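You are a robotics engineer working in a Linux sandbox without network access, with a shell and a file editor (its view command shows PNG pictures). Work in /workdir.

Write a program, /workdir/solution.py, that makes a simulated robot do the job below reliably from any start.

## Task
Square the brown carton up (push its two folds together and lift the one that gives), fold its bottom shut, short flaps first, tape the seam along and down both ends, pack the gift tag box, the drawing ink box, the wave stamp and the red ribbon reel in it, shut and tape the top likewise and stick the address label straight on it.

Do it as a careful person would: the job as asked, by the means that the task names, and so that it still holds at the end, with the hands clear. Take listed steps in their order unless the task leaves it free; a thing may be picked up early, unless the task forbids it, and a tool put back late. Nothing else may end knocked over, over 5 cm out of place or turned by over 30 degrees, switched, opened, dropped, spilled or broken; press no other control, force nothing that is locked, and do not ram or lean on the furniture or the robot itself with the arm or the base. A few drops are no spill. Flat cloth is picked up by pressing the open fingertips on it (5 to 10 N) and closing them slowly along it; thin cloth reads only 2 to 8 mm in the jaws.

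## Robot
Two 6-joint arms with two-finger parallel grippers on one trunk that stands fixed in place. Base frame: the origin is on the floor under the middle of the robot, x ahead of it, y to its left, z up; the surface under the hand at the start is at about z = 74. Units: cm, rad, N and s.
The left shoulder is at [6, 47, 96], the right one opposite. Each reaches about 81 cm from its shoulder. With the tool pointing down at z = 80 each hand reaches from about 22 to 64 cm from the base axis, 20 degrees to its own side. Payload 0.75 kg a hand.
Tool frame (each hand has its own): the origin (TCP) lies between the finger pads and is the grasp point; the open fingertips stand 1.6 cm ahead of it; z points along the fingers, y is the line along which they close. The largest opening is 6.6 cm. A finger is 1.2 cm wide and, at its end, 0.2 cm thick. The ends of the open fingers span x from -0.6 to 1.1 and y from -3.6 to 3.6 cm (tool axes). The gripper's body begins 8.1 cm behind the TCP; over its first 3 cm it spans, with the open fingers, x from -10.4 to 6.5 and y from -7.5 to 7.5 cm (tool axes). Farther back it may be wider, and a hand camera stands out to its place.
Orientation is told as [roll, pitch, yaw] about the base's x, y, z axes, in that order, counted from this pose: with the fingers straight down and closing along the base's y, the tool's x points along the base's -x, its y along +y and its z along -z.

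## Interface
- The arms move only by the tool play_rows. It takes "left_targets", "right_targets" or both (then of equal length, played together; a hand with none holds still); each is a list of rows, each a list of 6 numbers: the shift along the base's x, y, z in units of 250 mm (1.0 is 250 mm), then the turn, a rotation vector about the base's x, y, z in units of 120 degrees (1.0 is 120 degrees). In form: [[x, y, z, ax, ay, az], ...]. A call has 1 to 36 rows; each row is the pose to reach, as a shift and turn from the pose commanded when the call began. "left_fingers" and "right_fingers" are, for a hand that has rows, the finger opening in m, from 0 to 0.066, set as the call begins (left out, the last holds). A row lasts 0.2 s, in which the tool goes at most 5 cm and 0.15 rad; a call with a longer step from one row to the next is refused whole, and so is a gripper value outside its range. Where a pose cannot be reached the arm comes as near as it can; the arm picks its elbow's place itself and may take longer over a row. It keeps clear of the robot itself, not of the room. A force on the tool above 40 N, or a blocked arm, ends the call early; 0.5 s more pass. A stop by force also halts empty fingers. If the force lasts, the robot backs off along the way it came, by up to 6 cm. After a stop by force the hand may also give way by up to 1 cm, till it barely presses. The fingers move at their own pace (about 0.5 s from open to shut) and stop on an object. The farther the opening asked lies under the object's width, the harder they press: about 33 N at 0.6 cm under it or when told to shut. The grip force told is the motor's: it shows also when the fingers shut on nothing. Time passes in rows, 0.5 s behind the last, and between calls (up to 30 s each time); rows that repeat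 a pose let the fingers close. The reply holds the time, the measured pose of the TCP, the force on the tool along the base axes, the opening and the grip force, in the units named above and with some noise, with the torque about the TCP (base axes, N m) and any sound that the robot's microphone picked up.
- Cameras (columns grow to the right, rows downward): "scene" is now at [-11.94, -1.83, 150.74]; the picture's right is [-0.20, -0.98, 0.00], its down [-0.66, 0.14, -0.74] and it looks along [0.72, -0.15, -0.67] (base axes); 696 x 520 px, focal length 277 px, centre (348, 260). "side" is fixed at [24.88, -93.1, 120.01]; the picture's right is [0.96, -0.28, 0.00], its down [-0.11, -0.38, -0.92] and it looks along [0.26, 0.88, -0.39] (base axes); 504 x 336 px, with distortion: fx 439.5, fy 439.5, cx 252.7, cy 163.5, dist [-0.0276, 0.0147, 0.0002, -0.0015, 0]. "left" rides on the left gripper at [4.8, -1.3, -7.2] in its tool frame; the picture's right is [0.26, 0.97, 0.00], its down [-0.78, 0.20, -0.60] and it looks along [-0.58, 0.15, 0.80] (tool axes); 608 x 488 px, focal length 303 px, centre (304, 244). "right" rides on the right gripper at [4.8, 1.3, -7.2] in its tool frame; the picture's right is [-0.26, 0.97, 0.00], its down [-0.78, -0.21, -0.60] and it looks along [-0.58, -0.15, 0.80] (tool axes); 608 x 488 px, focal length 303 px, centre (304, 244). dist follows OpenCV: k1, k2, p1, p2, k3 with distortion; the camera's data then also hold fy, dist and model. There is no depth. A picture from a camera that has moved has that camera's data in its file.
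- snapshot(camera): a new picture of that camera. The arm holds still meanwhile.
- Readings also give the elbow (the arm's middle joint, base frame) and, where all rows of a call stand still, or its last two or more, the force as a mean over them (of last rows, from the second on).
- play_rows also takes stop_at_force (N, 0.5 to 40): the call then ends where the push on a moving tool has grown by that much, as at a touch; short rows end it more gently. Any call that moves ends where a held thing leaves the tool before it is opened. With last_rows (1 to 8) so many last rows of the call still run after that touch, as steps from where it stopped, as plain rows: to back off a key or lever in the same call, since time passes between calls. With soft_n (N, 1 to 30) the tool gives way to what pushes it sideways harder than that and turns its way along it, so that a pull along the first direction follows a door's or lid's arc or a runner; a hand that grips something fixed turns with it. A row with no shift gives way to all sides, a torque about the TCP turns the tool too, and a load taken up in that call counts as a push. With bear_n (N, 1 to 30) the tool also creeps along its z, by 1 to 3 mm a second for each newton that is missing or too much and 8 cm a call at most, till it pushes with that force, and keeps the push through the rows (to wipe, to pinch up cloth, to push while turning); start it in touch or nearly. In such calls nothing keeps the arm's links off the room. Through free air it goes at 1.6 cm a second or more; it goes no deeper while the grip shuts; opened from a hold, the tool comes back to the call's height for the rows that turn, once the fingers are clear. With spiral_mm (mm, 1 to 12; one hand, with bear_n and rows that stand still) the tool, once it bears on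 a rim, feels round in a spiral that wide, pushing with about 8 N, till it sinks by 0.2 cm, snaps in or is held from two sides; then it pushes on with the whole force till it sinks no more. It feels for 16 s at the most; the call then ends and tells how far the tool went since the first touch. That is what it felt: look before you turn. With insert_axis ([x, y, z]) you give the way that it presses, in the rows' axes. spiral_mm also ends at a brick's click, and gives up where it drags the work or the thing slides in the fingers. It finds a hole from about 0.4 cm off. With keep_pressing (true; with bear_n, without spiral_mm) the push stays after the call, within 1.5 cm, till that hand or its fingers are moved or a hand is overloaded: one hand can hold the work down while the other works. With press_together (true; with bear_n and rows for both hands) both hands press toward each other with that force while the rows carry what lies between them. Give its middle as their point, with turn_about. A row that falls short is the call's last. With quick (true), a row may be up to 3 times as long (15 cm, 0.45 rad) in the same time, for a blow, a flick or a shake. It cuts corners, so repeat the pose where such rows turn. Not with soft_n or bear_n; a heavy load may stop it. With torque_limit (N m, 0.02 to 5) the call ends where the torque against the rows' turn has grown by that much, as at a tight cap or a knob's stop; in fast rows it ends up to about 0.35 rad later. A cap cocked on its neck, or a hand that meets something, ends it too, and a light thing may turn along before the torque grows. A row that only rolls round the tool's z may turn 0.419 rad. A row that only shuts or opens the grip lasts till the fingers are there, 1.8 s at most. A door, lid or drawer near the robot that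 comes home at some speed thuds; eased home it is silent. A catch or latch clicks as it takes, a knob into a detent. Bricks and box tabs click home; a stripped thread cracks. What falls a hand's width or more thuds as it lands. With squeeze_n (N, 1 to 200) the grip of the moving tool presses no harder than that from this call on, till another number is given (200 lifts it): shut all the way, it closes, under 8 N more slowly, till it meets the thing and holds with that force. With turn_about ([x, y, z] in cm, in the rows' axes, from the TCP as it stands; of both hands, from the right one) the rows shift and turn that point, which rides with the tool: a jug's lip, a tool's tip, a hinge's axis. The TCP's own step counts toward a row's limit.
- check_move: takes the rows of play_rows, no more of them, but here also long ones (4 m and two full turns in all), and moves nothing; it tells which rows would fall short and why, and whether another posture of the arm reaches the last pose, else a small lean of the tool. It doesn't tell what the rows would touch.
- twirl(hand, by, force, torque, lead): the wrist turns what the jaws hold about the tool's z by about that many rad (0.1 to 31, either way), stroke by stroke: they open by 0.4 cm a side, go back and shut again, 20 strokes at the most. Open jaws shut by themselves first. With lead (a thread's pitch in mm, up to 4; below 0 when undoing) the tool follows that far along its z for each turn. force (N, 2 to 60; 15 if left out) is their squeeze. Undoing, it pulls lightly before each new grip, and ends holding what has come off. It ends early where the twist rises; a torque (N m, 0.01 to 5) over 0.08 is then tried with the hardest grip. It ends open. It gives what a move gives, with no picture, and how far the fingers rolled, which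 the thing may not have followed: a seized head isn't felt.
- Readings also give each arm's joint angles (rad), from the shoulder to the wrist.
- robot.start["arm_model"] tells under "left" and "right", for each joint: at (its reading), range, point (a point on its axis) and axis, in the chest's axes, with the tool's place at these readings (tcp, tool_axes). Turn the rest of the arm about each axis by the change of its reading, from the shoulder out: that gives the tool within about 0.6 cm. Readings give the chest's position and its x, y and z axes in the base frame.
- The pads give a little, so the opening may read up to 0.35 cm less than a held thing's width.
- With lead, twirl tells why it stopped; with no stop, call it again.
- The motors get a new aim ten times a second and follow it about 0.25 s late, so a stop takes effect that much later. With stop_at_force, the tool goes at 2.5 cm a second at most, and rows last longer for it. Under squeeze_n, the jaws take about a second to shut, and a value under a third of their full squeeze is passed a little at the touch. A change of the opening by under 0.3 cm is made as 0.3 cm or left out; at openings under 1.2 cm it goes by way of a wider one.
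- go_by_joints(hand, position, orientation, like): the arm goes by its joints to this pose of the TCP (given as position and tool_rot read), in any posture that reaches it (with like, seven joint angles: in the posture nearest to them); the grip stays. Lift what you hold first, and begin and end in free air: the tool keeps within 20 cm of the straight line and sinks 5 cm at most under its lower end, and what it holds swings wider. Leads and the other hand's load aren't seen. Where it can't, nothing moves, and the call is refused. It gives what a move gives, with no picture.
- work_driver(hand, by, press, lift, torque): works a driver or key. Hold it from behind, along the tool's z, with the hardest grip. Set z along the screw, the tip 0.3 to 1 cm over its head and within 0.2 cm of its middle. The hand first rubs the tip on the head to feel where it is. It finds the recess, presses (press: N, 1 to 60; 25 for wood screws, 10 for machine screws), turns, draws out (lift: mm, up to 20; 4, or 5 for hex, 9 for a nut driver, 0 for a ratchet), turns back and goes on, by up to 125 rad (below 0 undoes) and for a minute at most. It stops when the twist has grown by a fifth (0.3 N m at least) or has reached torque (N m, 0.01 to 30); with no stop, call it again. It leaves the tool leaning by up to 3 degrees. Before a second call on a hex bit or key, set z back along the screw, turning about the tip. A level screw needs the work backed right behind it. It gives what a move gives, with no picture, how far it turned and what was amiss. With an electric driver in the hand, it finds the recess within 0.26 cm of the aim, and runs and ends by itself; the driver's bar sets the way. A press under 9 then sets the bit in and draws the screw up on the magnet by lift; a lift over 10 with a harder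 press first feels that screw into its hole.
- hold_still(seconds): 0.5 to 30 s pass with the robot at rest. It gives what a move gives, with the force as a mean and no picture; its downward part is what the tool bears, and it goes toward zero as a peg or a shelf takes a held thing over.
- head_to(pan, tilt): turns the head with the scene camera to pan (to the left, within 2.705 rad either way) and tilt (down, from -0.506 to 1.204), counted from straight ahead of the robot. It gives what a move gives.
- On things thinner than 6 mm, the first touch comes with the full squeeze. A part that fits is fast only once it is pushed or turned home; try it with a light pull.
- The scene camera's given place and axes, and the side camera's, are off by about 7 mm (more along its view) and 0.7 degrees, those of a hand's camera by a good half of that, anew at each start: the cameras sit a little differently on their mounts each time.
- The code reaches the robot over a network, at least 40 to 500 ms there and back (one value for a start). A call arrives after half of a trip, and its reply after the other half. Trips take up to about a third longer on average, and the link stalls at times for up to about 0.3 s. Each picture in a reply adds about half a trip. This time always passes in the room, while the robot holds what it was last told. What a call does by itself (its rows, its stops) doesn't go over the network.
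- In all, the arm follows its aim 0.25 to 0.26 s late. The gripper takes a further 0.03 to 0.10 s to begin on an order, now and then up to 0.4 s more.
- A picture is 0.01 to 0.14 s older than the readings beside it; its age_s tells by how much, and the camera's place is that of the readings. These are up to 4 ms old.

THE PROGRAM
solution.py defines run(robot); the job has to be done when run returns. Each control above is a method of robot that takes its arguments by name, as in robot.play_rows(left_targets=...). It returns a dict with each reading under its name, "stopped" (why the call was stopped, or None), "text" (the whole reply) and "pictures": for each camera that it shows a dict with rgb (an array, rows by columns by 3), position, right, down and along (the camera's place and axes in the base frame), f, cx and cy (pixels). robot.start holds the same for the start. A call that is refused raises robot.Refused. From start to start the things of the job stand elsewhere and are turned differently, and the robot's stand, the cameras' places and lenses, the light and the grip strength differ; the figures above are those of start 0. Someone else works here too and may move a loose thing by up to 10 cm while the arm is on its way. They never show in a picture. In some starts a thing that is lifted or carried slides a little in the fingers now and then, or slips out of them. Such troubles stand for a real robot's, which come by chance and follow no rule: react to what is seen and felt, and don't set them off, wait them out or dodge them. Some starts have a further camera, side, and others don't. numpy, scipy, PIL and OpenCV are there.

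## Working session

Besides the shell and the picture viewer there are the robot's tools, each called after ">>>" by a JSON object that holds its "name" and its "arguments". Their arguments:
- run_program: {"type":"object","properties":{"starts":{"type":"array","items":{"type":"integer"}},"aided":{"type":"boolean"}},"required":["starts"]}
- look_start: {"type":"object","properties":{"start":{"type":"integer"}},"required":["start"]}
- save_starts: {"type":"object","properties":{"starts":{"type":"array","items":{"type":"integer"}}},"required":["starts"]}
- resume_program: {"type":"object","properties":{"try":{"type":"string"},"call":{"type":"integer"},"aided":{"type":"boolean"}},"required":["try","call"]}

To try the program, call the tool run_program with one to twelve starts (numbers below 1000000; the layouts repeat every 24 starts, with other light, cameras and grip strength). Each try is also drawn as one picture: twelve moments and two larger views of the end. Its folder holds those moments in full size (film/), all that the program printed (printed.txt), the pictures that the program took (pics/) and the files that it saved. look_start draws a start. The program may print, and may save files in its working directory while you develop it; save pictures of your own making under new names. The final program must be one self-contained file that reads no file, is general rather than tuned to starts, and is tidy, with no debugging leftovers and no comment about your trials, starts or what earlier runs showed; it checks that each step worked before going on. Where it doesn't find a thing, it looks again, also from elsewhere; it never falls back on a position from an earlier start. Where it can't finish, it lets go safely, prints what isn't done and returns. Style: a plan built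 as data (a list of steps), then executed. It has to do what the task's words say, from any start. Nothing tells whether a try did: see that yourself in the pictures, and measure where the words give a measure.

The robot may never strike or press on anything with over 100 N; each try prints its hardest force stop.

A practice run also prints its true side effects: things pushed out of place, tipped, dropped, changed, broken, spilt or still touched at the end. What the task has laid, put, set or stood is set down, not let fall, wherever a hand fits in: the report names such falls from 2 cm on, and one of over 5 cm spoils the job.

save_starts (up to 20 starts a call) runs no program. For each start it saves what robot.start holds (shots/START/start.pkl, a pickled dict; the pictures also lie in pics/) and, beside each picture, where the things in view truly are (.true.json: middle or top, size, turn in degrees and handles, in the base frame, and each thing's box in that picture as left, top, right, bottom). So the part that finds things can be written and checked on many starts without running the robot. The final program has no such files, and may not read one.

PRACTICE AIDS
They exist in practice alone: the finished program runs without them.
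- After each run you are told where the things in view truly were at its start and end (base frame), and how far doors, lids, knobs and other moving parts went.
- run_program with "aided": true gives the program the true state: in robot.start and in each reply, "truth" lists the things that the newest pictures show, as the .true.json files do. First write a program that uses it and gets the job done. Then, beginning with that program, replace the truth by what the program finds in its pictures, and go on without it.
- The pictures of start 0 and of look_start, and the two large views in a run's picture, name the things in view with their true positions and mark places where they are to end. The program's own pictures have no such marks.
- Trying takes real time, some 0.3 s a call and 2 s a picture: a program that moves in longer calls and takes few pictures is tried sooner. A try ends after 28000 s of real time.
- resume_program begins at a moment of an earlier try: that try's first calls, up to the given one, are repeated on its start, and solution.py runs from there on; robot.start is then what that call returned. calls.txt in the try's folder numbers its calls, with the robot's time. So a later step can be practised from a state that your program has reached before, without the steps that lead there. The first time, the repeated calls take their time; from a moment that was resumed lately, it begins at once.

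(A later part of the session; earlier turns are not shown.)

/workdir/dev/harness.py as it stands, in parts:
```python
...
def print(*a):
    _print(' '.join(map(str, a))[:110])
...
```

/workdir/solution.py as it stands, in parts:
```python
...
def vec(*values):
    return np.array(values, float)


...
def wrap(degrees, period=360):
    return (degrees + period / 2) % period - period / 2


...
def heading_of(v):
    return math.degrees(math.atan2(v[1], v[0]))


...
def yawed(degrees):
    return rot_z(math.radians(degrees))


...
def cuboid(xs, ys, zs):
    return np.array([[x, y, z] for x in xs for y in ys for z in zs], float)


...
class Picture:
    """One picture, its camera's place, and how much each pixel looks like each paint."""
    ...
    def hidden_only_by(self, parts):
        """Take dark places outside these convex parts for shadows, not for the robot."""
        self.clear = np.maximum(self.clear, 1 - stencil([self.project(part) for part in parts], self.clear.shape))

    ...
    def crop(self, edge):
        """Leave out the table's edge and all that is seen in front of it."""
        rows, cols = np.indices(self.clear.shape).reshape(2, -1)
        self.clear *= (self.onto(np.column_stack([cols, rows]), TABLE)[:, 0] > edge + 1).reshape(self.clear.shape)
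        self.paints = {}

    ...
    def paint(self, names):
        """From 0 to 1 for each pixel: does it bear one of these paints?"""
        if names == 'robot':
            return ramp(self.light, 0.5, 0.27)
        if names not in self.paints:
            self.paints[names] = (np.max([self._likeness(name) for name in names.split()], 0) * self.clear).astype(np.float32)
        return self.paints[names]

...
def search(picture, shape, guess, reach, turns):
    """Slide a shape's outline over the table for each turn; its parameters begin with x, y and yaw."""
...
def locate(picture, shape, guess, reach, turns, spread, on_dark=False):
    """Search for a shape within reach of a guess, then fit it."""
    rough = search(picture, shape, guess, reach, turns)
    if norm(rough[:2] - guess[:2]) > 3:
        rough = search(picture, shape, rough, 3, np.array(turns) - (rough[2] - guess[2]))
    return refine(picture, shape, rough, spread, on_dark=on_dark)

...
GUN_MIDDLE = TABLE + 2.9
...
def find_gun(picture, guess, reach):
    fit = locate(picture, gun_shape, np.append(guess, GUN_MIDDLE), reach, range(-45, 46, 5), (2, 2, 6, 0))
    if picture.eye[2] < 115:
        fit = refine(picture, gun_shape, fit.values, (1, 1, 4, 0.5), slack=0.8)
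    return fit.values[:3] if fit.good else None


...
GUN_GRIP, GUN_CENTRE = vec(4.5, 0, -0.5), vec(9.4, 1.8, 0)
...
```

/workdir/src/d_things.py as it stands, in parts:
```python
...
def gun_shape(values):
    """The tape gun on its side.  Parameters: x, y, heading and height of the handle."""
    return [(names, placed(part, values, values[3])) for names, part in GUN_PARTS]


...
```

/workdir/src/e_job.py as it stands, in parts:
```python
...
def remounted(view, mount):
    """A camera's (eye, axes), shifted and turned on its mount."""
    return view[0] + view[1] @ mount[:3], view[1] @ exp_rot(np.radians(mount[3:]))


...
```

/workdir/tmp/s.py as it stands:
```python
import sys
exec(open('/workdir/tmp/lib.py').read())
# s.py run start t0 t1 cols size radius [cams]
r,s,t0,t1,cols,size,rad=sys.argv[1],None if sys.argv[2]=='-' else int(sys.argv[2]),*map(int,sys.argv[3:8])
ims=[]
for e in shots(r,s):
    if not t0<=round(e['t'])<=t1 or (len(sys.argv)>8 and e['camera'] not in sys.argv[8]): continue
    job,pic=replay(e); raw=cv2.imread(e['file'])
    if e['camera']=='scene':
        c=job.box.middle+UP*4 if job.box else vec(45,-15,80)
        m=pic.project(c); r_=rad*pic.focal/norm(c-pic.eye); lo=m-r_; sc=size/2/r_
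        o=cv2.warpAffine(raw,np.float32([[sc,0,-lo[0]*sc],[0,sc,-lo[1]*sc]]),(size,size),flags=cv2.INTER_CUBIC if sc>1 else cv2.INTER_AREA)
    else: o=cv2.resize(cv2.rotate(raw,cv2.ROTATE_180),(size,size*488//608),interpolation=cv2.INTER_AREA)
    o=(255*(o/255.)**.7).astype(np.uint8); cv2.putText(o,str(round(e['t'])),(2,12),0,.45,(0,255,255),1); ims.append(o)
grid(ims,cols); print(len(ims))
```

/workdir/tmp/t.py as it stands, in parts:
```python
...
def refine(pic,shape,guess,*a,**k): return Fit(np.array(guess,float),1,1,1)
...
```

```bash
cd /workdir; cat src/e_job.py; python3 - <<'E'
from PIL import Image
ims=[Image.open(f'runs/096_start1009/pics/{n}.png').convert('RGB').resize((608,488)) for n in ['380_right','385_right','389_right','398_right']]
o=Image.new('RGB',(1216,976))
for i,im in enumerate(ims): o.paste(im,((i%2)*608,(i//2)*488))
o.save('tmp/v1009.png')
E
```

```text
# ---------------------------------------------------------------- looking

HEAD = dict(pan=-0.3, tilt=0.9)
PARK = {'left': (vec(31, 27, 103), aim(-30, 15)), 'right': (vec(34, -52, 103), aim(0, 15))}
LOW_FLOOR = 83.0


def remounted(view, mount):
    """A camera's (eye, axes), shifted and turned on its mount."""
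    return view[0] + view[1] @ mount[:3], view[1] @ exp_rot(np.radians(mount[3:]))


def carried(view, first, last):
    """A camera's (eye, axes) after the hand that bears it has gone from one pose to another."""
    turn = last[1] @ first[1].T
    return last[0] + turn @ (view[0] - first[0]), turn @ view[1]


class Job(Motion):
    """The robot with all that it has found out so far."""

    def __init__(self, robot):
        super().__init__(robot)
        self.table_colours = {}
        self.mounts = dict.fromkeys(('scene', *HANDS), np.zeros(6))
        self.goods, self.held = [replace(goods) for goods in GOODS], dict.fromkeys(HANDS)
        self.edge = self.label = self.gun = self.gun_home = self.gun_grip = self.gun_hold = self.tube = self.box = None
        self.floor, self.missed = LOW_FLOOR, set()

    def look(self, camera='scene'):
        picture = Picture(self.robot.snapshot(camera=camera)['pictures'][camera], self.table_colours.get(camera))
        self.table_colours[camera] = picture.table
        picture.eye, picture.axes = remounted((picture.eye, picture.axes), self.mounts[camera])
        if camera in HANDS:
            arm = self.arms[camera]
            picture.eye, picture.axes = carried((picture.eye + arm.offset, picture.axes), arm.as_read(arm.joints), arm.pose)
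            finger = np.vstack([cuboid((-0.7, 1.2), (-0.4, 0.6), (2.0,)), cuboid((-2.5, 2.6), (-1.2, 4.5), (-5,))]) + vec(0, arm.width / 2, 0)
            picture.hidden_only_by([arm.pose[0] + (finger * (1, side, 1)) @ arm.pose[1].T for side in (1, -1)])
        if self.edge:
            picture.crop(self.edge)
        return picture

    def park(self, *hands):
        """Take these hands out of the view; one that arrives off its mark is told its pose anew."""
        hands = [hand for hand in hands or HANDS if gap(self.arms[hand].goal, PARK[hand])[0] > 1.5]
        if hands:
            self.travel({hand: PARK[hand] for hand in hands}, self.floor)
        for arm in map(self.arms.get, hands):
            if arm.load is None and gap(arm.pose, arm.goal)[0] > 0.45:
                self.by_joints(arm, arm.goal, arm.joints)


def front_edge(picture):
    """The x at which the table top begins."""
    xs, ys = np.meshgrid(np.arange(20, 46, 0.25), np.arange(-60, 15, 1.0), indexing='ij')
    top = sample(picture.paint('table'), picture.project(np.dstack([xs, ys, np.full_like(xs, TABLE)]))) > 0.5
    begins = np.array([top[i:i + 8].all(0) & ~top[i - 1] for i in range(4, len(top) - 8)])
    votes = np.convolve(begins.sum(1), np.ones(5), 'same')
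    if votes.max() < 8:
        raise Trouble("the table's edge is not to be seen")
    return float(xs[4 + votes.argmax(), 0])


def fit_goods(picture, goods, guess, reach):
    turning, shape = goods.period > 15, goods.shape_on_card if guess[3] == ON_FLAT_CARTON else goods.shape
    fit = locate(picture, shape, guess, reach, range(0, goods.period, 15), (2, 2, 15 * turning, 0))
    return refine(picture, shape, fit.values, (1, 1, 8 * turning, 0.4), slack=0.7) if picture.eye[2] < 115 else fit


def find_goods(picture, goods, guess, reach):
    fit = fit_goods(picture, goods, guess, reach)
    return fit.values if fit.good else None


def find_gun(picture, guess, reach):
    fit = locate(picture, gun_shape, np.append(guess, GUN_MIDDLE), reach, range(-45, 46, 5), (2, 2, 6, 0))
    if picture.eye[2] < 115:
        fit = refine(picture, gun_shape, fit.values, (1, 1, 4, 0.5), slack=0.8)
    return fit.values[:3] if fit.good else None


def find_label(picture, guess, reach):
    fit = locate(picture, label_shape, guess, reach, range(-45, 46, 5), (2, 2, 8, 0), on_dark=True)
    return fit.values if fit.good and fit.edges > 0.7 else None


def find_flat_carton(picture):
    fit = locate(picture, tube_shape, vec(48, -14, 0, 2, TABLE), 18, range(-50, 51, 5), (2, 2, 6, 0, 0))
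    return fit.values if fit.good else None


def views(job):
    """Pictures of the table from one place after the other."""
    job.park()
    yield job.look()
    for hand, x, y in (('left', 42, 10), ('right', 44, -50), ('right', 52, -20), ('left', 50, 20), ('left', 33, 10), ('right', 42, -78)):
        heading = heading_of(vec(x, y, 0) - job.arms[hand].shoulder)
        job.travel({hand: (vec(x, y, 102), aim(heading, 10))}, job.floor, {hand: WIDEST})
        yield job.look(hand)
        yield job.look()
        job.park()


def survey(job):
    job.edge = job.tube = job.gun = job.label = None
    for goods in job.goods:
        goods.place = None
    for picture in views(job):
        if job.edge is None:
            job.edge = front_edge(picture)
            picture.crop(job.edge)
        if job.tube is None:
            job.tube = find_flat_carton(picture)
        if job.gun is None:
            job.gun = find_gun(picture, vec(44, -52, 5), 16)
        if job.label is None:
            job.label = find_label(picture, vec(61, 9, 0, LABEL_HEIGHT), 12)
        for goods in job.goods:
            if goods.place is None and (place := find_goods(picture, goods, vec(48, 0, 0, TABLE), 28)) is not None:
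                goods.place = np.append(place[:3], TABLE)
        if all(found is not None for found in (job.tube, job.gun, job.label, *(goods.place for goods in job.goods))):
            return
    raise Trouble('not all things are to be seen')


# ---------------------------------------------------------------- calibration

# The joints read off in patterns that nearly cancel at the fingertips, and a little each by itself.
MISREADINGS = np.radians([(-1.1, 0, 0, 3.5, 0, 0), (0, 0.4, -0.6, 0, 1.7, 0), (0, 0, 0, 0, 0, 2.2), *np.eye(6)[:3] * 0.35])
# Where the hands look from: x, y, z, heading, tilt.
LOOKOUTS = {'left': [(38, 8, 99, -35, 0), (38, -3, 95, -60, 20), (46, 6, 94, -90, 32), (30, -2, 95, -20, 20)],
            'right': [(38, -28, 99, 45, -5), (32, -24, 96, 0, 15), (46, -42, 95, 90, 25), (44, -12, 95, 55, 10)]}
# The unknowns: the three cameras' mounts, the two arms' misreadings, then the shift and turn of each thing.
MOUNT, MISREAD, THINGS = {'scene': slice(0, 6), 'left': slice(6, 12), 'right': slice(12, 18)}, {'left': slice(18, 24), 'right': slice(24, 30)}, 30


def sight(picture, camera, parts_of, arm=None):
    """A picture, and parts as it shows them if the unknowns have given values.  arm: the one that has carried the camera there."""
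    joints, pose = (arm.joints, arm.pose) if arm else (None, None)
    ahead = [((part - picture.eye) @ picture.axes[:, 2]).min() > 3 for _, part in parts_of(np.zeros(60))]

    def shape(unknowns):
        eye, axes = remounted((picture.eye, picture.axes), unknowns[MOUNT[camera]])
        if arm:
            eye, axes = carried((eye, axes), pose, arm.chain(joints + unknowns[MISREAD[camera]] @ MISREADINGS)[0])
        return [(names, picture.eye + (part - eye) @ axes @ picture.axes.T) for names, part in itertools.compress(parts_of(unknowns), ahead)]
    return picture, shape


def calibrate(job):
    """Find the things, and from how all cameras see them, how the joints misread and how the cameras sit."""
    job.robot.head_to(**HEAD)
    job.take_stock()
    survey(job)
    things = [(tube_shape, job.tube), (label_shape, job.label)] + [(goods.shape, goods.place) for goods in job.goods]

    def table_top(unknowns):
        return [part for (shape, place), by in zip(things, unknowns[THINGS:].reshape(-1, 3)) for part in shape(np.append(place[:3] + by, place[3:]))]

    job.park()
    sights = [sight(job.look(), 'scene', table_top)]
    for hand, arm in job.arms.items():
        for x, y, z, heading, tilt in LOOKOUTS[hand]:
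            job.travel({hand: (vec(x, y, z), aim(heading, tilt))}, LOW_FLOOR + 5, {hand: WIDEST})
            job.stay([hand], 1)
            picture = job.look(hand)
            sights.append(sight(picture, hand, table_top, arm))
        fingers = fingertip_parts(arm.pose, arm.width)
        sights.append(sight(picture, hand, lambda _, parts=fingers: parts))
        job.park()
    spread = np.r_[0.5, 0.5, 1, 0.5, 0.5, 0.5, np.tile((0.3, 0.3, 0.5, 0.3, 0.3, 0.3), 2), np.ones(12), np.tile((3, 3, 5), len(things))]
    unknowns, shares = adjust(sights, 0 * spread, spread, (8, 6, 5, 4, 3, 2, 1.2, 0.7, 0.4, 0.2))
    for camera in job.mounts:
        job.mounts[camera] = job.mounts[camera] + unknowns[MOUNT[camera]]
    for hand, arm in job.arms.items():
        change = unknowns[MISREAD[hand]] @ MISREADINGS
        arm.misread, arm.joints = arm.misread + change, arm.joints + change
        arm.pose = arm.chain(arm.joints)[0]
    job.take_stock()
    log('calib', *[np.degrees(arm.misread) for arm in job.arms.values()], [round(edges * 100) for edges, _ in shares])
    if np.median([edges for edges, _ in shares]) < 0.6:
        raise Trouble('the pictures do not agree')
    survey(job)
```

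View /workdir/tmp/v1009.png

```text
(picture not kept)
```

```bash
cd /workdir; cat src/c_vision.py
```

```text
# ---------------------------------------------------------------- pictures

# Hues as (log red/green, log blue/green), counted from the hue of the table top.
HUES = {'card': (0.26, -0.30), 'cream': (0.12, -0.17), 'tape': (0.48, -0.85), 'yellow': (0.24, -1.15),
        'teal': (-0.70, 0.06), 'blue': (-0.48, 0.46), 'navy': (-0.20, 0.52), 'red': (1.10, 0.05), 'rubber': (0.73, -0.35)}


def ramp(values, low, high):
    return np.clip((values - low) / (high - low), 0, 1)


def sample(image, pixels):
    pixels = pixels.astype(np.float32)
    return cv2.remap(image, pixels[..., 0], pixels[..., 1], cv2.INTER_LINEAR, borderMode=cv2.BORDER_CONSTANT)


class Picture:
    """One picture, its camera's place, and how much each pixel looks like each paint."""

    def __init__(self, raw, known_table=None):
        self.eye = vec(*raw['position'])
        self.axes = Rotation.from_matrix(np.column_stack([raw['right'], raw['down'], raw['along']])).as_matrix()
        self.focal, self.centre = raw['f'], vec(raw['cx'], raw['cy'])
        self.rgb = cv2.GaussianBlur(np.asarray(raw['rgb'], np.float32), (0, 0), 0.6)
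        logs = np.log(self.rgb + 8)
        hue = np.dstack([logs[..., 0] - logs[..., 1], logs[..., 2] - logs[..., 1]])
        self.table = self._table_colour(hue) or known_table or (-0.055, -0.04, 160.0)
        self.hue = hue - np.float32(self.table[:2])
        self.light = self.rgb.max(2) / self.table[2]
        pale = np.linalg.norm(self.hue - np.float32([0.05, 0]), axis=2) < 0.17
        self.clear = 1 - ((self.light < 0.5) & pale | (self.light < 0.14)).astype(np.float32)
        self.paints = {}

    def _table_colour(self, hue):
        rows, cols = np.mgrid[0:hue.shape[0]:3, 0:hue.shape[1]:3].reshape(2, -1)
        x, y, _ = self.onto(np.column_stack([cols, rows]), TABLE).T
        hues, green = hue[rows, cols], self.rgb[rows, cols, 1]
        keep = (abs(x - 51) < 17) & (abs(y + 40) < 56) & (green > 70) & (abs(hues - [-0.06, -0.045]).max(1) < 0.11)
        if keep.sum() < 300:
            return None
        hues, green = hues[keep], green[keep]
        middle = np.median(hues, 0)
        for radius in (0.05, 0.035, 0.03):
            near = np.linalg.norm(hues - middle, axis=1) < max(radius, np.linalg.norm(hues - middle, axis=1).min() + 0.01)
            middle = np.median(hues[near], 0)
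        return float(middle[0]), float(middle[1]), float(np.percentile(green[near], 80))

    def hidden_only_by(self, parts):
        """Take dark places outside these convex parts for shadows, not for the robot."""
        self.clear = np.maximum(self.clear, 1 - stencil([self.project(part) for part in parts], self.clear.shape))

    def hide(self, parts):
        """Leave out where these parts of a shape are seen; those behind the camera are passed over."""
        outlines = [self.project(part) for _, part in parts if ((part - self.eye) @ self.axes[:, 2]).max() > 2]
        self.clear *= 1 - stencil(outlines, self.clear.shape)
        self.paints = {}

    def crop(self, edge):
        """Leave out the table's edge and all that is seen in front of it."""
        rows, cols = np.indices(self.clear.shape).reshape(2, -1)
        self.clear *= (self.onto(np.column_stack([cols, rows]), TABLE)[:, 0] > edge + 1).reshape(self.clear.shape)
        self.paints = {}

    def project(self, points):
        local = (points - self.eye) @ self.axes
        return local[..., :2] / np.maximum(local[..., 2:], 0.5) * self.focal + self.centre

    def onto(self, pixels, z):
        """Where the rays through these pixels meet a level plane."""
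        rays = np.column_stack([(pixels - self.centre) / self.focal, np.ones(len(pixels))]) @ self.axes.T
        return self.eye + rays * ((z - self.eye[2]) / np.minimum(rays[:, 2:], -1e-3))

    def paint(self, names):
        """From 0 to 1 for each pixel: does it bear one of these paints?"""
        if names == 'robot':
            return ramp(self.light, 0.5, 0.27)
        if names not in self.paints:
            self.paints[names] = (np.max([self._likeness(name) for name in names.split()], 0) * self.clear).astype(np.float32)
        return self.paints[names]

    def _likeness(self, name):
        red, blue = self.hue[..., 0], self.hue[..., 1]
        if name == 'white':
            bright = np.maximum(ramp(self.light, 1.12, 1.3), ramp(red, 0.025, 0.06) * ramp(self.light, 0.55, 0.75))
            return bright * (abs(red - 0.06) < 0.16) * (abs(blue - 0.02) < 0.1)
        if name == 'table':
            return ramp(np.hypot(red, blue), 0.07, 0.035) * (self.light < 1.25)
        size = math.hypot(*HUES[name])
        a, b = vec(*HUES[name]) / size
        along, across = (red * a + blue * b) / size, abs(red * b - blue * a)
        likeness = ramp(along, 0.15, 0.85) * ramp(across - 0.22 * along * size, 0.09, 0.04)
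        if name == 'tape':
            likeness *= ramp(along, 0.55, 0.7)
        if name == 'cream':
            likeness *= ramp(self.light, 0.95, 1.15) * ramp(along, 1.9, 1.5)
        return likeness

    def top_view(self, image, middle, reach, z, cell):
        """A square of a level plane as seen from above; rows run along x and columns along y."""
        steps = np.arange(-round(reach / cell), round(reach / cell) + 1) * cell
        x, y = np.meshgrid(middle[0] + steps, middle[1] + steps, indexing='ij')
        return sample(image, self.project(np.dstack([x, y, np.full_like(x, z)])))


# A shape is a function from a vector of parameters to a list of (paints, corners of a convex part).
# The first of a part's paints is the one that tells it from other things.  A part without paints only hides others.

def stencil(outlines, size):
    mask = np.zeros(size, np.uint8)
    for outline in outlines:
        hull = cv2.convexHull(np.clip(outline * 16, -1e6, 1e6).astype(np.int32))
        cv2.fillConvexPoly(mask, hull, 1, shift=4)
    return mask


def search(picture, shape, guess, reach, turns):
    """Slide a shape's outline over the table for each turn; its parameters begin with x, y and yaw."""
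    guess = np.array(guess, float)
    corners = np.vstack([part for _, part in shape(guess)])
    z = corners[:, 2].mean()
    radius = np.linalg.norm(picture.onto(picture.project(corners), z)[:, :2] - guess[:2], axis=1).max() * 1.15 + 2
    cell = float(np.clip(radius / 30, 0.25, 0.6))
    half = round(min(radius, 45) / cell)
    views = {}
    best = (-9.0, guess)
    for turn in turns:
        trial = guess + np.eye(len(guess))[2] * turn
        parts, score, area = shape(trial), 0, 0
        for names in {names for names, _ in parts}:
            if names not in views:
                views[names] = [picture.top_view(image, guess, half * cell + reach, z, cell)
                                for image in (picture.paint(names), picture.paint(names.split()[0]), picture.clear)]
            like, key, clear = views[names]
            flat = [(picture.onto(picture.project(p), z)[:, :2] - guess[:2])[:, ::-1] / cell + half for n, p in parts if n == names]
            inside = stencil(flat, (2 * half + 1,) * 2).astype(np.float32)
            around = cv2.dilate(inside, np.ones((9, 9))) - inside
            score = score + cv2.matchTemplate(0.6 * like + 1.4 * key - 0.5 * clear - 0.2, inside, cv2.TM_CCORR)
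            score = score - 0.6 * cv2.matchTemplate(like, around, cv2.TM_CCORR)
            area += inside.sum()
        row, col = np.unravel_index(score.argmax(), score.shape)
        if score[row, col] / max(area, 1) > best[0]:
            trial[:2] += (vec(row, col) - (score.shape[0] - 1) / 2) * cell
            best = (score[row, col] / max(area, 1), trial)
    return best[1]


def outline_samples(picture, parts):
    """Points on the outline of each paint: two corner numbers, the share between them, the outward normal."""
    pixels = [picture.project(part) for _, part in parts]
    hulls = [cv2.convexHull(p.astype(np.float32), returnPoints=False)[:, 0] for p in pixels]
    sides = []
    for p, hull in zip(pixels, hulls):
        along = np.roll(p[hull], -1, 0) - p[hull]
        length = np.linalg.norm(along, axis=1) + 1e-9
        sides.append((length, along[:, ::-1] * [1, -1] / length[:, None]))
    spacing = max(1.2, sum(length.clip(0, 900).sum() for length, _ in sides) / (250 * len(parts) ** 0.5))
    samples, first = {}, 0
    for k, ((names, _), p, hull, (length, normals)) in enumerate(zip(parts, pixels, hulls, sides)):
        counts = np.round(length.clip(0, 900) / spacing).astype(int)
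        side = np.repeat(np.arange(len(hull)), counts)
        share = (np.arange(len(side)) - np.repeat(np.cumsum(counts) - counts, counts) + 0.5) / counts[side]
        a, b = hull[side], np.roll(hull, -1)[side]
        beyond = p[a] + (p[b] - p[a]) * share[:, None] + normals[side] * 0.7
        free = np.full(len(side), bool(names))
        for j, (other, _) in enumerate(parts):
            if j != k and other in (names, ''):
                free &= (np.einsum('sij,ij->si', beyond[:, None] - pixels[j][hulls[j]], sides[j][1]) > 0).any(1)
        samples.setdefault(names, []).append(np.column_stack([a + first, b + first, share, normals[side]])[free])
        first += len(p)
    return {names: np.vstack(rows) for names, rows in samples.items()}


def on_outline(pixels, rows):
    a, b = pixels[rows[:, 0].astype(int)], pixels[rows[:, 1].astype(int)]
    return a + (b - a) * rows[:, 2:3]


def edge_offsets(picture, names, points, normals, width, on_dark):
    """How far along each normal the paint ends (nan where it does not), and whether that place is in plain view."""
    steps = np.arange(-width - 2, width + 2.01, 0.5)
    line = points[:, None] + normals[:, None] * steps[:, None]
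    like, rgb, clear = (sample(image, line) for image in (picture.paint(names), picture.rgb, picture.clear))
    drop = like[:, :-8] - like[:, 8:]
    slope = np.linalg.norm(rgb[:, 3:-5] - rgb[:, 5:-3], axis=2)
    strength = slope * ramp(drop, 0.25, 0.7) * np.exp(-0.4 * (steps[4:-4] / width) ** 2)
    rows = np.arange(len(points))
    peak = strength[:, 1:-1].argmax(1) + 1
    before, top, after = (strength[rows, peak + k] for k in (-1, 0, 1))
    offset = steps[4:-4][peak] + 0.5 * np.clip((before - after) / np.minimum(2 * (before - 2 * top + after), -1e-6), -0.5, 0.5)
    found = (top > 2) & (drop[rows, peak] > 0.35)
    middle = len(steps) // 2
    shown = (clear[:, middle - 4] > 0.5) | (names == 'robot')
    if not on_dark:
        found &= clear[rows, peak + 8] > 0.5
        shown &= clear[:, middle + 4] > 0.5
    return np.where(found, offset, np.nan), shown


def band_offset(picture, paint, point, across, width):
    """How far across from a point the middle of a painted band lies; None unless it is seen in its full width."""
    steps = np.arange(-width / 2 - 4, width / 2 + 4, 0.1)
    like = sample(picture.paint(paint), picture.project(point + steps[:, None] * across)[None])[0]
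    for first, last in steps[np.flatnonzero(np.diff(np.r_[0, like[1:-1] > 0.5, 0]))].reshape(-1, 2):
        if abs(last - first - width) < 0.8:
            return (first + last) / 2 + 0.05
    return None


@dataclass
class Fit:
    values: np.ndarray
    edges: float
    fill: float
    shown: float

    @property
    def good(self):
        return self.edges > 0.5 and self.fill > max(0.28, 0.2 / self.edges) and self.shown > 0.3


def adjust(sights, guess, spread, slacks, on_dark=False):
    """Move outlines onto the edges in pictures.  sights: (picture, shape) pairs with common parameters.

    spread: how far each parameter may be from the guess; slacks: how far off the edges are looked for, round by round.
    Returns the parameters and, for each sight, the shares of its outline that lie on edges and in plain view.
    """
    guess, spread = np.array(guess, float), np.array(spread, float)
    units = np.diag(spread)[spread > 0]
    step = np.zeros(len(units))
    for slack in slacks:
        values, tables, shown = guess + step @ units, [], []
        for picture, shape in sights:
            table, plain = edge_table(picture, shape, values, units, slack, on_dark)
            tables.append(table)
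            shown.append(plain)
        table = np.vstack(tables)
        if len(table) < 8:
            return values, [(0.0, 0.0)] * len(sights)
        (offsets, fine, width), slopes = table[:, :3].T, table[:, 3:]
        change = np.zeros_like(step)
        for _ in range(6):
            weight = 1 / (1 + ((offsets - slopes @ change) / np.maximum(0.6 * fine, width * 0.35)) ** 2) ** 2 / (2 * fine) ** 2
            change = np.linalg.solve(slopes.T * weight @ slopes + np.eye(len(step)), slopes.T * weight @ offsets - step)
        step = step + change
    hits = [(abs(table[:, 0] - table[:, 3:] @ change) < 1.2 * table[:, 1]).sum() for table in tables]
    return guess + step @ units, [(min(1.0, count / max(sum(plain), 8)), float(np.mean(plain))) for count, plain in zip(hits, shown)]


def edge_table(picture, shape, values, units, slack, on_dark):
    """For each point of an outline with an edge near it: the edge's offset, its sharpness and the width searched, in pixels,
    then how the point moves with each parameter.  Also, for all points, whether they are in plain view."""
    parts = shape(values)
    if not parts:
        return np.zeros((0, 3 + len(units))), [False]
    scale = picture.focal / norm(parts[0][1].mean(0) - picture.eye)
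    fine = max(1.0, 0.12 * scale)
    width = round(max(2 * fine, slack * scale))
    pixels, *nudged = (picture.project(np.vstack([part for _, part in shape(values + 1e-3 * unit)])) for unit in [0, *units])
    found, shown = [np.zeros((0, 6))], [False]
    for names, rows in outline_samples(picture, parts).items():
        if len(rows):
            offset, plain = edge_offsets(picture, names, on_outline(pixels, rows), rows[:, 3:], width, on_dark)
            found.append(np.column_stack([rows, offset])[np.isfinite(offset)])
            shown += list(plain)
    rows = np.vstack(found)
    slopes = [(on_outline(moved - pixels, rows) * rows[:, 3:5]).sum(1) * 1e3 for moved in nudged]
    return np.column_stack([rows[:, 5], np.full((len(rows), 2), (fine, width)), *slopes]), shown


def refine(picture, shape, guess, spread, slack=1.5, on_dark=False):
    """Fit one shape to one picture."""
    values, [(edges, shown)] = adjust([(picture, shape)], guess, spread, slack * vec(1, 1, 0.6, 0.4, 0.25, 0.15), on_dark)
    parts, like, area = shape(values), 0.0, 1e-6
    for names in {names for names, _ in parts if names}:
        inside = stencil([picture.project(p) for n, p in parts if n == names], picture.clear.shape)
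        like += (picture.paint(names) * inside).sum()
        area += (np.maximum(picture.clear, names == 'robot') * inside).sum()
    return Fit(values, edges, float(like / area), shown)


def locate(picture, shape, guess, reach, turns, spread, on_dark=False):
    """Search for a shape within reach of a guess, then fit it."""
    rough = search(picture, shape, guess, reach, turns)
    if norm(rough[:2] - guess[:2]) > 3:
        rough = search(picture, shape, rough, 3, np.array(turns) - (rough[2] - guess[2]))
    return refine(picture, shape, rough, spread, on_dark=on_dark)
```

```bash
cd /workdir; cat runs/096_start1009/pics/380_right.json | head -c 900; echo; cat > tmp/g1.py <<'E'
import sys, json, numpy as np, importlib.util
from PIL import Image
spec=importlib.util.spec_from_file_location('s','/workdir/solution.py'); s=importlib.util.module_from_spec(spec); sys.modules['s']=s; spec.loader.exec_module(s)
def load(p):
    j=json.load(open(p+'.json')); j['rgb']=np.array(Image.open(p+'.png').convert('RGB')); return j
for n in ['380_right','385_right','389_right']:
    raw=load('runs/096_start1009/pics/'+n)
    pic=s.Picture(raw)
    print(n,pic.table,pic.eye)
    out=np.dstack([pic.paint('blue'),pic.paint('tape'),pic.clear])*255
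    Image.fromarray(out.astype(np.uint8)).save(f'tmp/p_{n}.png')
    for g in ([41,-63,0],[41,-63,5]):
        rough=s.search(pic,s.gun_shape,np.append(g,s.GUN_MIDDLE),12,range(-45,46,5))
        fit=s.locate(pic,s.gun_shape,np.append(g,s.GUN_MIDDLE),12,range(-45,46,5),(2,2,6,0))
        print(rough,fit)
    print(pic.hue[350,335],pic.hue[260,310],pic.hue[60,260],pic.hue[200,260])
E
python3 tmp/g1.py
```

```text
{"position": [45.2, -63.44, 92.7], "right": [-0.165, -0.9743, -0.1536], "down": [-0.9826, 0.1757, -0.0595], "along": [0.0849, 0.1411, -0.9863], "f": 303.3, "cx": 304.0, "cy": 244.0, "age_s": 0.053}
380_right (-0.05632352828979492, -0.057193756103515625, 176.4693145751953) [ 45.2  -63.44  92.7 ]
[ 41.6 -62.4   5.   76.9] Fit(values=array([ 41.79436428, -61.91905294,   3.11216357,  76.9       ]), edges=np.float64(0.5240641711229946), fill=0.8519299030303955, shown=0.8657407407407407)
[ 41.6 -62.4   5.   76.9] Fit(values=array([ 41.79436428, -61.91905294,   3.11216357,  76.9       ]), edges=np.float64(0.5240641711229946), fill=0.8519299030303955, shown=0.8657407407407407)
[-0.20779657  0.3187847 ] [-0.09414577  0.24271202] [-0.43290377  0.44500828] [ 0.43575191 -0.60372734]
385_right (-0.05563664436340332, -0.058686256408691406, 179.0600128173828) [ 45.14 -55.63  93.24]
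[ 44.6 -63.    5.   76.9] Fit(values=array([ 44.7245751 , -62.60947729,   2.62592693,  76.9       ]), edges=np.float64(0.34545454545454546), fill=0.9019991755485535, shown=0.7603686635944701)
[ 44.6 -63.    5.   76.9] Fit(values=array([ 44.7245751 , -62.60947729,   2.62592693,  76.9       ]), edges=np.float64(0.34545454545454546), fill=0.9019991755485535, shown=0.7603686635944701)
[ 0.0152781  -0.02586365] [ 0.01411128 -0.01984882] [-0.44793725  0.44918394] [ 0.41614604 -0.5271783 ]
389_right (-0.05486345291137695, -0.062220096588134766, 170.40577697753906) [ 50.74 -50.4   93.55]
[ 44.  -63.6  -5.   76.9] Fit(values=array([ 44.32744638, -64.3164608 ,  -1.66992682,  76.9       ]), edges=np.float64(0.19407894736842105), fill=0.901504635810852, shown=0.6972477064220184)
[ 44.  -63.6  -5.   76.9] Fit(values=array([ 44.32744638, -64.3164608 ,  -1.66992682,  76.9       ]), edges=np.float64(0.19407894736842105), fill=0.901504635810852, shown=0.6972477064220184)
[ 0.01478052 -0.03696442] [ 0.01606178 -0.00983953] [-0.43090487  0.45093584] [ 0.45874214 -0.7655678 ]
```

```bash
cd /workdir; python3 - <<'E'
from PIL import Image
ims=[Image.open(f'tmp/p_{n}.png').convert('RGB') for n in ['380_right','385_right']]
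o=Image.new('RGB',(1216,488))
for i,im in enumerate(ims): o.paste(im,(i*608,0))
o.save('tmp/v1009.png')
E
for n in 380 385 389 398; do cat runs/096_start1009/pics/${n}_right.json; echo; done; grep -n "find_gun\|gun_shape" src/*.py
```

```text
{"position": [45.2, -63.44, 92.7], "right": [-0.165, -0.9743, -0.1536], "down": [-0.9826, 0.1757, -0.0595], "along": [0.0849, 0.1411, -0.9863], "f": 303.3, "cx": 304.0, "cy": 244.0, "age_s": 0.053}
{"position": [45.14, -55.63, 93.24], "right": [-0.7896, -0.5877, -0.1765], "down": [-0.5805, 0.8087, -0.0958], "along": [0.1991, 0.0268, -0.9796], "f": 303.3, "cx": 304.0, "cy": 244.0, "age_s": 0.044}
{"position": [50.74, -50.4, 93.55], "right": [-0.9605, 0.1788, -0.2133], "down": [0.2064, 0.9717, -0.1146], "along": [0.1868, -0.154, -0.9703], "f": 303.3, "cx": 304.0, "cy": 244.0, "age_s": 0.026}
{"position": [63.71, -49.13, 90.12], "right": [0.4715, -0.8731, 0.1238], "down": [-0.5814, -0.2022, 0.7882], "along": [-0.6632, -0.4435, -0.6029], "f": 303.3, "cx": 304.0, "cy": 244.0, "age_s": 0.028}
src/d_things.py:69:def gun_shape(values):
src/e_job.py:77:def find_gun(picture, guess, reach):
src/e_job.py:78:    fit = locate(picture, gun_shape, np.append(guess, GUN_MIDDLE), reach, range(-45, 46, 5), (2, 2, 6, 0))
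src/e_job.py:80:        fit = refine(picture, gun_shape, fit.values, (1, 1, 4, 0.5), slack=0.8)
src/e_job.py:117:            job.gun = find_gun(picture, vec(44, -52, 5), 16)
src/f_handling.py:358:        job.gun = find_gun(job.look('right'), planned, 12)
src/f_handling.py:361:            job.gun = next((found for picture in views(job) if (found := find_gun(picture, planned, 16)) is not None), planned)
```

View /workdir/tmp/v1009.png

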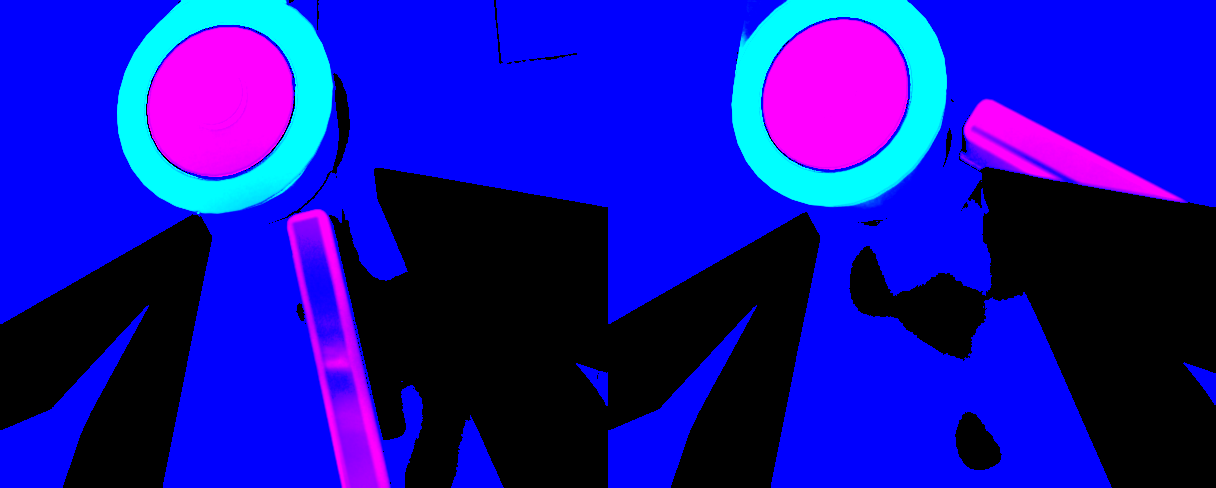

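```bash
cd /workdir; cat > tmp/g2.py <<'E'
import sys, json, glob, pickle, numpy as np, importlib.util
from PIL import Image
from multiprocessing import Pool
spec=importlib.util.spec_from_file_location('s','/workdir/solution.py'); s=importlib.util.module_from_spec(spec); sys.modules['s']=s; spec.loader.exec_module(s)
from s import *
CAM=Rotation.from_matrix(np.array([[-0.26,0.97,0],[-0.78,-0.21,-0.60],[-0.58,-0.15,0.80]]).T).as_matrix()
def pose_of(j):
    ax=Rotation.from_matrix(np.column_stack([j['right'],j['down'],j['along']])).as_matrix()
    T=ax@CAM.T
    return vec(*j['position'])-T@vec(4.8,1.3,-7.2),T
def load(p,width=5.5):
    j=json.load(open(p+'.json')); j['rgb']=np.array(Image.open(p+'.png').convert('RGB'))
    pic=Picture(j); pose=pose_of(j)
    finger = np.vstack([cuboid((-0.7, 1.2), (-0.4, 0.6), (2.0,)), cuboid((-2.5, 2.6), (-1.2, 4.5), (-5,))]) + vec(0, width / 2, 0)
    pic.hidden_only_by([pose[0] + (finger * (1, side, 1)) @ pose[1].T for side in (1, -1)])
    pic.crop(29)
    return pic,pose
def guess_of(pose):
    y=pose[1][:,1]; h=heading_of(y)-90
    h=wrap(h,180)
    p=pose[0]-yawed(h)@GUN_GRIP
    return vec(p[0],p[1],h)
def is_gun(p):
    j=json.load(open(p+'.json')); pose=pose_of(j)
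    if not (83.2<pose[0][2]<85.8 and pose[0][1]<-38 and pose[0][1]>-70 and pose[0][0]<56): return None
    pic,pose=load(p)
    return p if pic.paint('blue').mean()>0.02 else None
if __name__=='__main__':
    ps=[p[:-5] for p in sorted(glob.glob('runs/09[2-6]_*/pics/*_right.json'))]
    with Pool(4) as P: r=[p for p in P.map(is_gun,ps) if p]
    print(len(ps),len(r)); pickle.dump(r,open('tmp/gunpics.pkl','wb'))
    pic,pose=load('runs/096_start1009/pics/380_right'); g=guess_of(pose); print(g)
    fit=locate(pic,gun_shape,np.append(g,GUN_MIDDLE),12,range(-45,46,5),(2,2,6,0)); print(fit); print(find_gun(pic,g,12))
E
nproc; time python3 tmp/g2.py
```

```text
2
1860 188
[ 41.76348231 -62.37101828   1.83699837]
Fit(values=array([ 41.48877497, -61.93394922,   3.10919659,  76.9       ]), edges=np.float64(0.5522388059701493), fill=0.8440275192260742, shown=0.9348837209302325)
[ 41.26549424 -62.03514913   2.74053013]
real	0m18.032s
user	0m29.864s
sys	0m3.402s
```

```bash
cd /workdir; cat > tmp/g3.py <<'E'
import sys; sys.path.insert(0,'tmp')
from g2 import *
rng=np.random.default_rng(0)
for k in range(16):
    pic,pose=load('runs/096_start1009/pics/380_right')
    m=np.r_[rng.normal(0,0.4,3),rng.normal(0,2.5,3)]
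    pic.eye,pic.axes=remounted((pic.eye,pic.axes),m)
    g=guess_of(pose)
    rough=search(pic,gun_shape,np.append(g,GUN_MIDDLE),12,range(-45,46,5))
    fit=locate(pic,gun_shape,np.append(g,GUN_MIDDLE),12,range(-45,46,5),(2,2,6,0))
    fit2=refine(pic, gun_shape, fit.values, (1, 1, 4, 0.5), slack=0.8)
    h=refine(pic,lambda v:gun_shape(v)[:1],fit2.values,(0.01,0,0,0),slack=0.3)
    print(m.round(1),rough.round(1),fit2.values.round(1),np.round([fit2.edges,fit2.fill,fit2.shown],2),'handle',np.round([h.edges,h.fill,h.shown],2))
E
python3 tmp/g3.py
```

```text
[ 0.1 -0.1  0.3  0.3 -1.3  0.9] [ 41.8 -61.2   1.8  76.9] [ 41.4 -61.7   2.1  77.4] [0.67 0.82 0.89] handle [0.51 0.52 0.85]
[ 0.5  0.4 -0.3 -3.2 -1.6  0.1] [ 40.  -61.8   1.8  76.9] [ 40.1 -61.9   2.7  77.3] [0.8  0.83 0.91] handle [0.92 0.54 0.91]
[-0.9 -0.1 -0.5 -1.8 -1.4 -0.8] [ 41.8 -60.6   6.8  76.9] [ 41.  -60.9   3.7  78. ] [0.82 0.83 0.9 ] handle [0.87 0.53 0.88]
[ 0.2  0.4 -0.1  3.4 -1.7  0.9] [ 43.  -61.2   1.8  76.9] [ 44.4 -61.5   2.   76.5] [0.45 0.82 0.93] handle [0.72 0.45 1.  ]
[ 0.4  0.  -0.3 -2.3 -1.1  0.6] [ 41.2 -61.8   1.8  76.9] [ 40.6 -62.    2.3  77.4] [0.85 0.83 0.9 ] handle [0.95 0.54 0.9 ]
[-0.4 -0.1 -0.1  1.4  0.5  0.9] [ 42.4 -61.2   1.8  76.9] [ 41.7 -61.8   1.8  77.6] [0.83 0.83 0.89] handle [0.98 0.54 0.85]
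[-0.3 -0.1  0.3  3.7 -3.1  3.8] [ 44.2 -60.6   1.8  76.9] [ 44.2 -60.7   1.6  76.9] [0.3  0.82 0.95] handle [0.38 0.45 1.  ]
[ 0.5  0.3  0.1 -0.8  3.6  4.9] [ 40.6 -63.   -3.2  76.9] [ 40.4 -62.9  -2.3  76.7] [0.76 0.83 0.9 ] handle [0.97 0.58 0.9 ]
[ 0.7  0.5  0.1 -3.  -0.   1.6] [ 40.  -62.4   1.8  76.9] [ 39.9 -62.2   1.1  76.6] [0.83 0.84 0.91] handle [0.93 0.56 0.92]
[-0.5  0.2  0.2  1.7 -3.  -1.7] [ 43.  -60.6   6.8  76.9] [ 41.7 -61.2   5.   78. ] [0.62 0.81 0.87] handle [0.5  0.49 0.8 ]
[-0.2 -0.5  0.7 -1.2  0.8 -0.6] [ 41.2 -61.8   1.8  76.9] [ 41.5 -62.    3.3  76.5] [0.85 0.84 0.9 ] handle [0.96 0.56 0.89]
[ 0.6  0.5  0.3 -5.5  0.1  1.7] [ 39.4 -62.4   1.8  76.9] [ 39.3 -62.    1.   76.4] [0.67 0.83 0.93] handle [0.84 0.56 1.  ]
[ 0.4 -0.2  0.7 -3.3 -1.7  2.3] [ 40.6 -61.8   1.8  76.9] [ 40.7 -61.6   0.4  76.4] [0.78 0.83 0.9 ] handle [0.86 0.54 0.91]
[ 0.   0.8  0.1 -1.6 -0.9 -2.7] [ 40.6 -61.8   6.8  76.9] [ 40.1 -61.9   5.6  77.3] [0.85 0.83 0.89] handle [0.94 0.53 0.87]
[-0.5  0.3  0.2  3.2 -1.9  4.2] [ 43.  -61.2   1.8  76.9] [ 41.9 -61.   -1.1  78. ] [0.64 0.81 0.87] handle [0.51 0.49 0.8 ]
[-0.1  0.6 -0.2 -1.8  0.6  2.6] [ 40.6 -61.8   1.8  76.9] [ 40.2 -61.6   0.2  77.1] [0.84 0.84 0.91] handle [0.96 0.56 0.91]
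```

```bash
cd /workdir; sed -n 330,368p runs/096_start1009/calls.txt | tr '\n' ';'; echo; cat > tmp/g4.py <<'E'
import sys; sys.path.insert(0,'tmp')
from g2 import *
for p in sorted(glob.glob('runs/096_start1009/pics/*_right.json')):
    j=json.load(open(p)); pose=pose_of(j); print(p[-15:],pose[0].round(1),round(heading_of(pose[1][:,1])-90),guess_of(pose).round(1))
for n in (385,389):
    pic,pose=load(f'runs/096_start1009/pics/{n}_right'); g=guess_of(pose); print(g, find_gun(pic,g,12))
E
python3 tmp/g4.py; grep -n "def get_ready_to_tape" -A45 src/h_tape.py
```

```text
330 527.3 s play_rows;331 528.8 s play_rows;332 530.1 s play_rows;333 531.4 s play_rows;334 532.7 s play_rows;335 534.1 s play_rows;336 535.6 s play_rows;337 538.4 s play_rows;338 540.1 s play_rows;339 541.4 s play_rows;340 544.7 s play_rows;341 544.9 s snapshot;342 545.4 s snapshot;343 545.8 s snapshot;344 551.9 s play_rows;345 553.6 s play_rows;346 553.8 s snapshot;347 555.8 s play_rows;348 563.8 s play_rows;349 566.1 s play_rows;350 567.9 s play_rows;351 568.0 s snapshot;352 570.0 s play_rows;353 572.2 s play_rows;354 573.9 s play_rows;355 574.1 s snapshot;356 576.1 s play_rows;357 577.6 s play_rows;358 578.7 s play_rows;359 579.6 s go_by_joints;360 580.6 s go_by_joints;361 587.5 s play_rows;362 589.4 s play_rows;363 589.6 s snapshot;364 591.5 s play_rows;365 596.0 s play_rows;366 596.2 s snapshot;367 598.0 s play_rows;368 599.0 s go_by_joints;
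/000_right.json [ 45.2 -36.1  98.1] 0 [ 40.7 -36.1   0.3]
/026_right.json [ 38. -28.  99.] 45 [ 34.9 -31.2  45.4]
/029_right.json [ 32.  -23.9  96.1] 0 [ 27.5 -24.    0.4]
/033_right.json [ 46.  -42.2  95. ] 90 [ 46.  -46.7  90. ]
/036_right.json [ 43.8 -11.9  95.2] 56 [ 41.2 -15.6  55.6]
/044_right.json [ 51.3 -57.5  84.2] -167 [ 46.9 -58.5  12.5]
/061_right.json [45.2 -9.3 87.5] 86 [ 44.9 -13.8  86.2]
/063_right.json [45.5 -4.9 81.9] 86 [45.2 -9.4 85.9]
/087_right.json [39.7  4.6 85.3] -268 [ 39.5   9.1 -88. ]
/092_right.json [39.7  7.7 78.4] -270 [ 39.7  12.2 -89.6]
/113_right.json [46.7  5.2 85.5] 46 [43.6  2.  46.2]
/117_right.json [48.2  6.6 79.1] 46 [45.1  3.4 46.3]
/163_right.json [58.8 -4.3 86.1] 8 [54.4 -5.   8.1]
/168_right.json [60.8 -4.3 79.1] 7 [56.3 -4.8  6.8]
/380_right.json [ 46.3 -62.2  84.1] -178 [ 41.8 -62.4   1.8]
/385_right.json [ 47.1 -55.6  84.7] -222 [ 43.8 -52.6 -42.3]
/389_right.json [ 52.3 -52.1  85.1] -270 [ 52.3 -47.6 -89.7]
/398_right.json [ 58.1 -52.9  84.6] -137 [ 54.8 -56.   42.7]
[ 43.76340517 -52.60529112 -42.26033404] None
[ 52.31603026 -47.56267175 -89.66412178] None
202:def get_ready_to_tape(job):
203-    """Have the gun freshly gripped, and the carton where the gun reaches round its far end."""
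204-    if job.gun is None or norm((job.gun - gun_park(job))[:2]) > 3:
205-        park_gun(job)
206-    for force, reach in ((4, 57), (7, 57), (9, 57.5), (12, 58), (12, 58.5)):
207-        find_box(job)
208-        if is_placed(job, -9, -29, 4.5):
209-            take_gun(job)
210-            log('span', job.right.span(gun_at(job, *TO_FAR_END[0][:3])))
211-            if job.right.span(gun_at(job, *TO_FAR_END[0][:3])) < reach:
212-                return
213-        if job.right.load is not None:
214-            park_gun(job)
215-            find_box(job)
216-        slide(job, -10, -29, force)
217-    raise Trouble('the carton does not come into place')
218-
219-
220-def tape_seam(job):
221-    get_ready_to_tape(job)
222-    stages = (TO_FAR_END + UP_FAR_END + OVER_FAR_EDGE + ONTO_TOP + ALONG_TOP
223-              + TO_NEAR_EDGE + OVER_NEAR_EDGE + ONTO_NEAR_END + DOWN_NEAR_END + CUT)
224-    job.travel({'right': [gun_at(job, 15, 0, 10, -16), gun_at(job, 15, 2, 12)] + [gun_at(job, *stage[:3]) for stage in stages]},
225-               LOW_FLOOR, push={'right': UP * GUN_WEIGHT})
226-    hold_flaps(job)
227-    cross_far_edge(job, start_tape(job))
228-    roll_tape(job, ONTO_TOP, feel=True)
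229-    hold_at(job, 0, 5.2)
230-    roll_tape(job, ALONG_TOP, feel=True)
231-    hold_at(job, 1.7, 1.2)
232-    job.stay(['left'], 2, push={'left': -job.box.along * 3 - UP * 14})
233-    firmness = 1 + 0.5 * looseness(job.right)
234-    cross_near_edge(job, firmness)
235-    roll_tape(job, DOWN_NEAR_END, True, firmness)
236-    cut_tape(job)
237-    job.stay(['left'], 2, push={'left': NONE})
238-    job.shift('left', UP * 3, speed=8)
239-    job.park('left')
240-
241-
242-def seam_hues(picture, box, spots):
243-    """For each spot (along, up) of the carton's middle line, the hues to its one side, on it and to its other side."""
244-    offsets = np.add.outer((-5, 0, 5), np.linspace(-0.7, 0.7, 5))[..., None] * box.across
245-    return np.array([sample(picture.hue, picture.project(roller_at(box, *spot) + offsets)).mean(1) for spot in spots])
246-
247-
```

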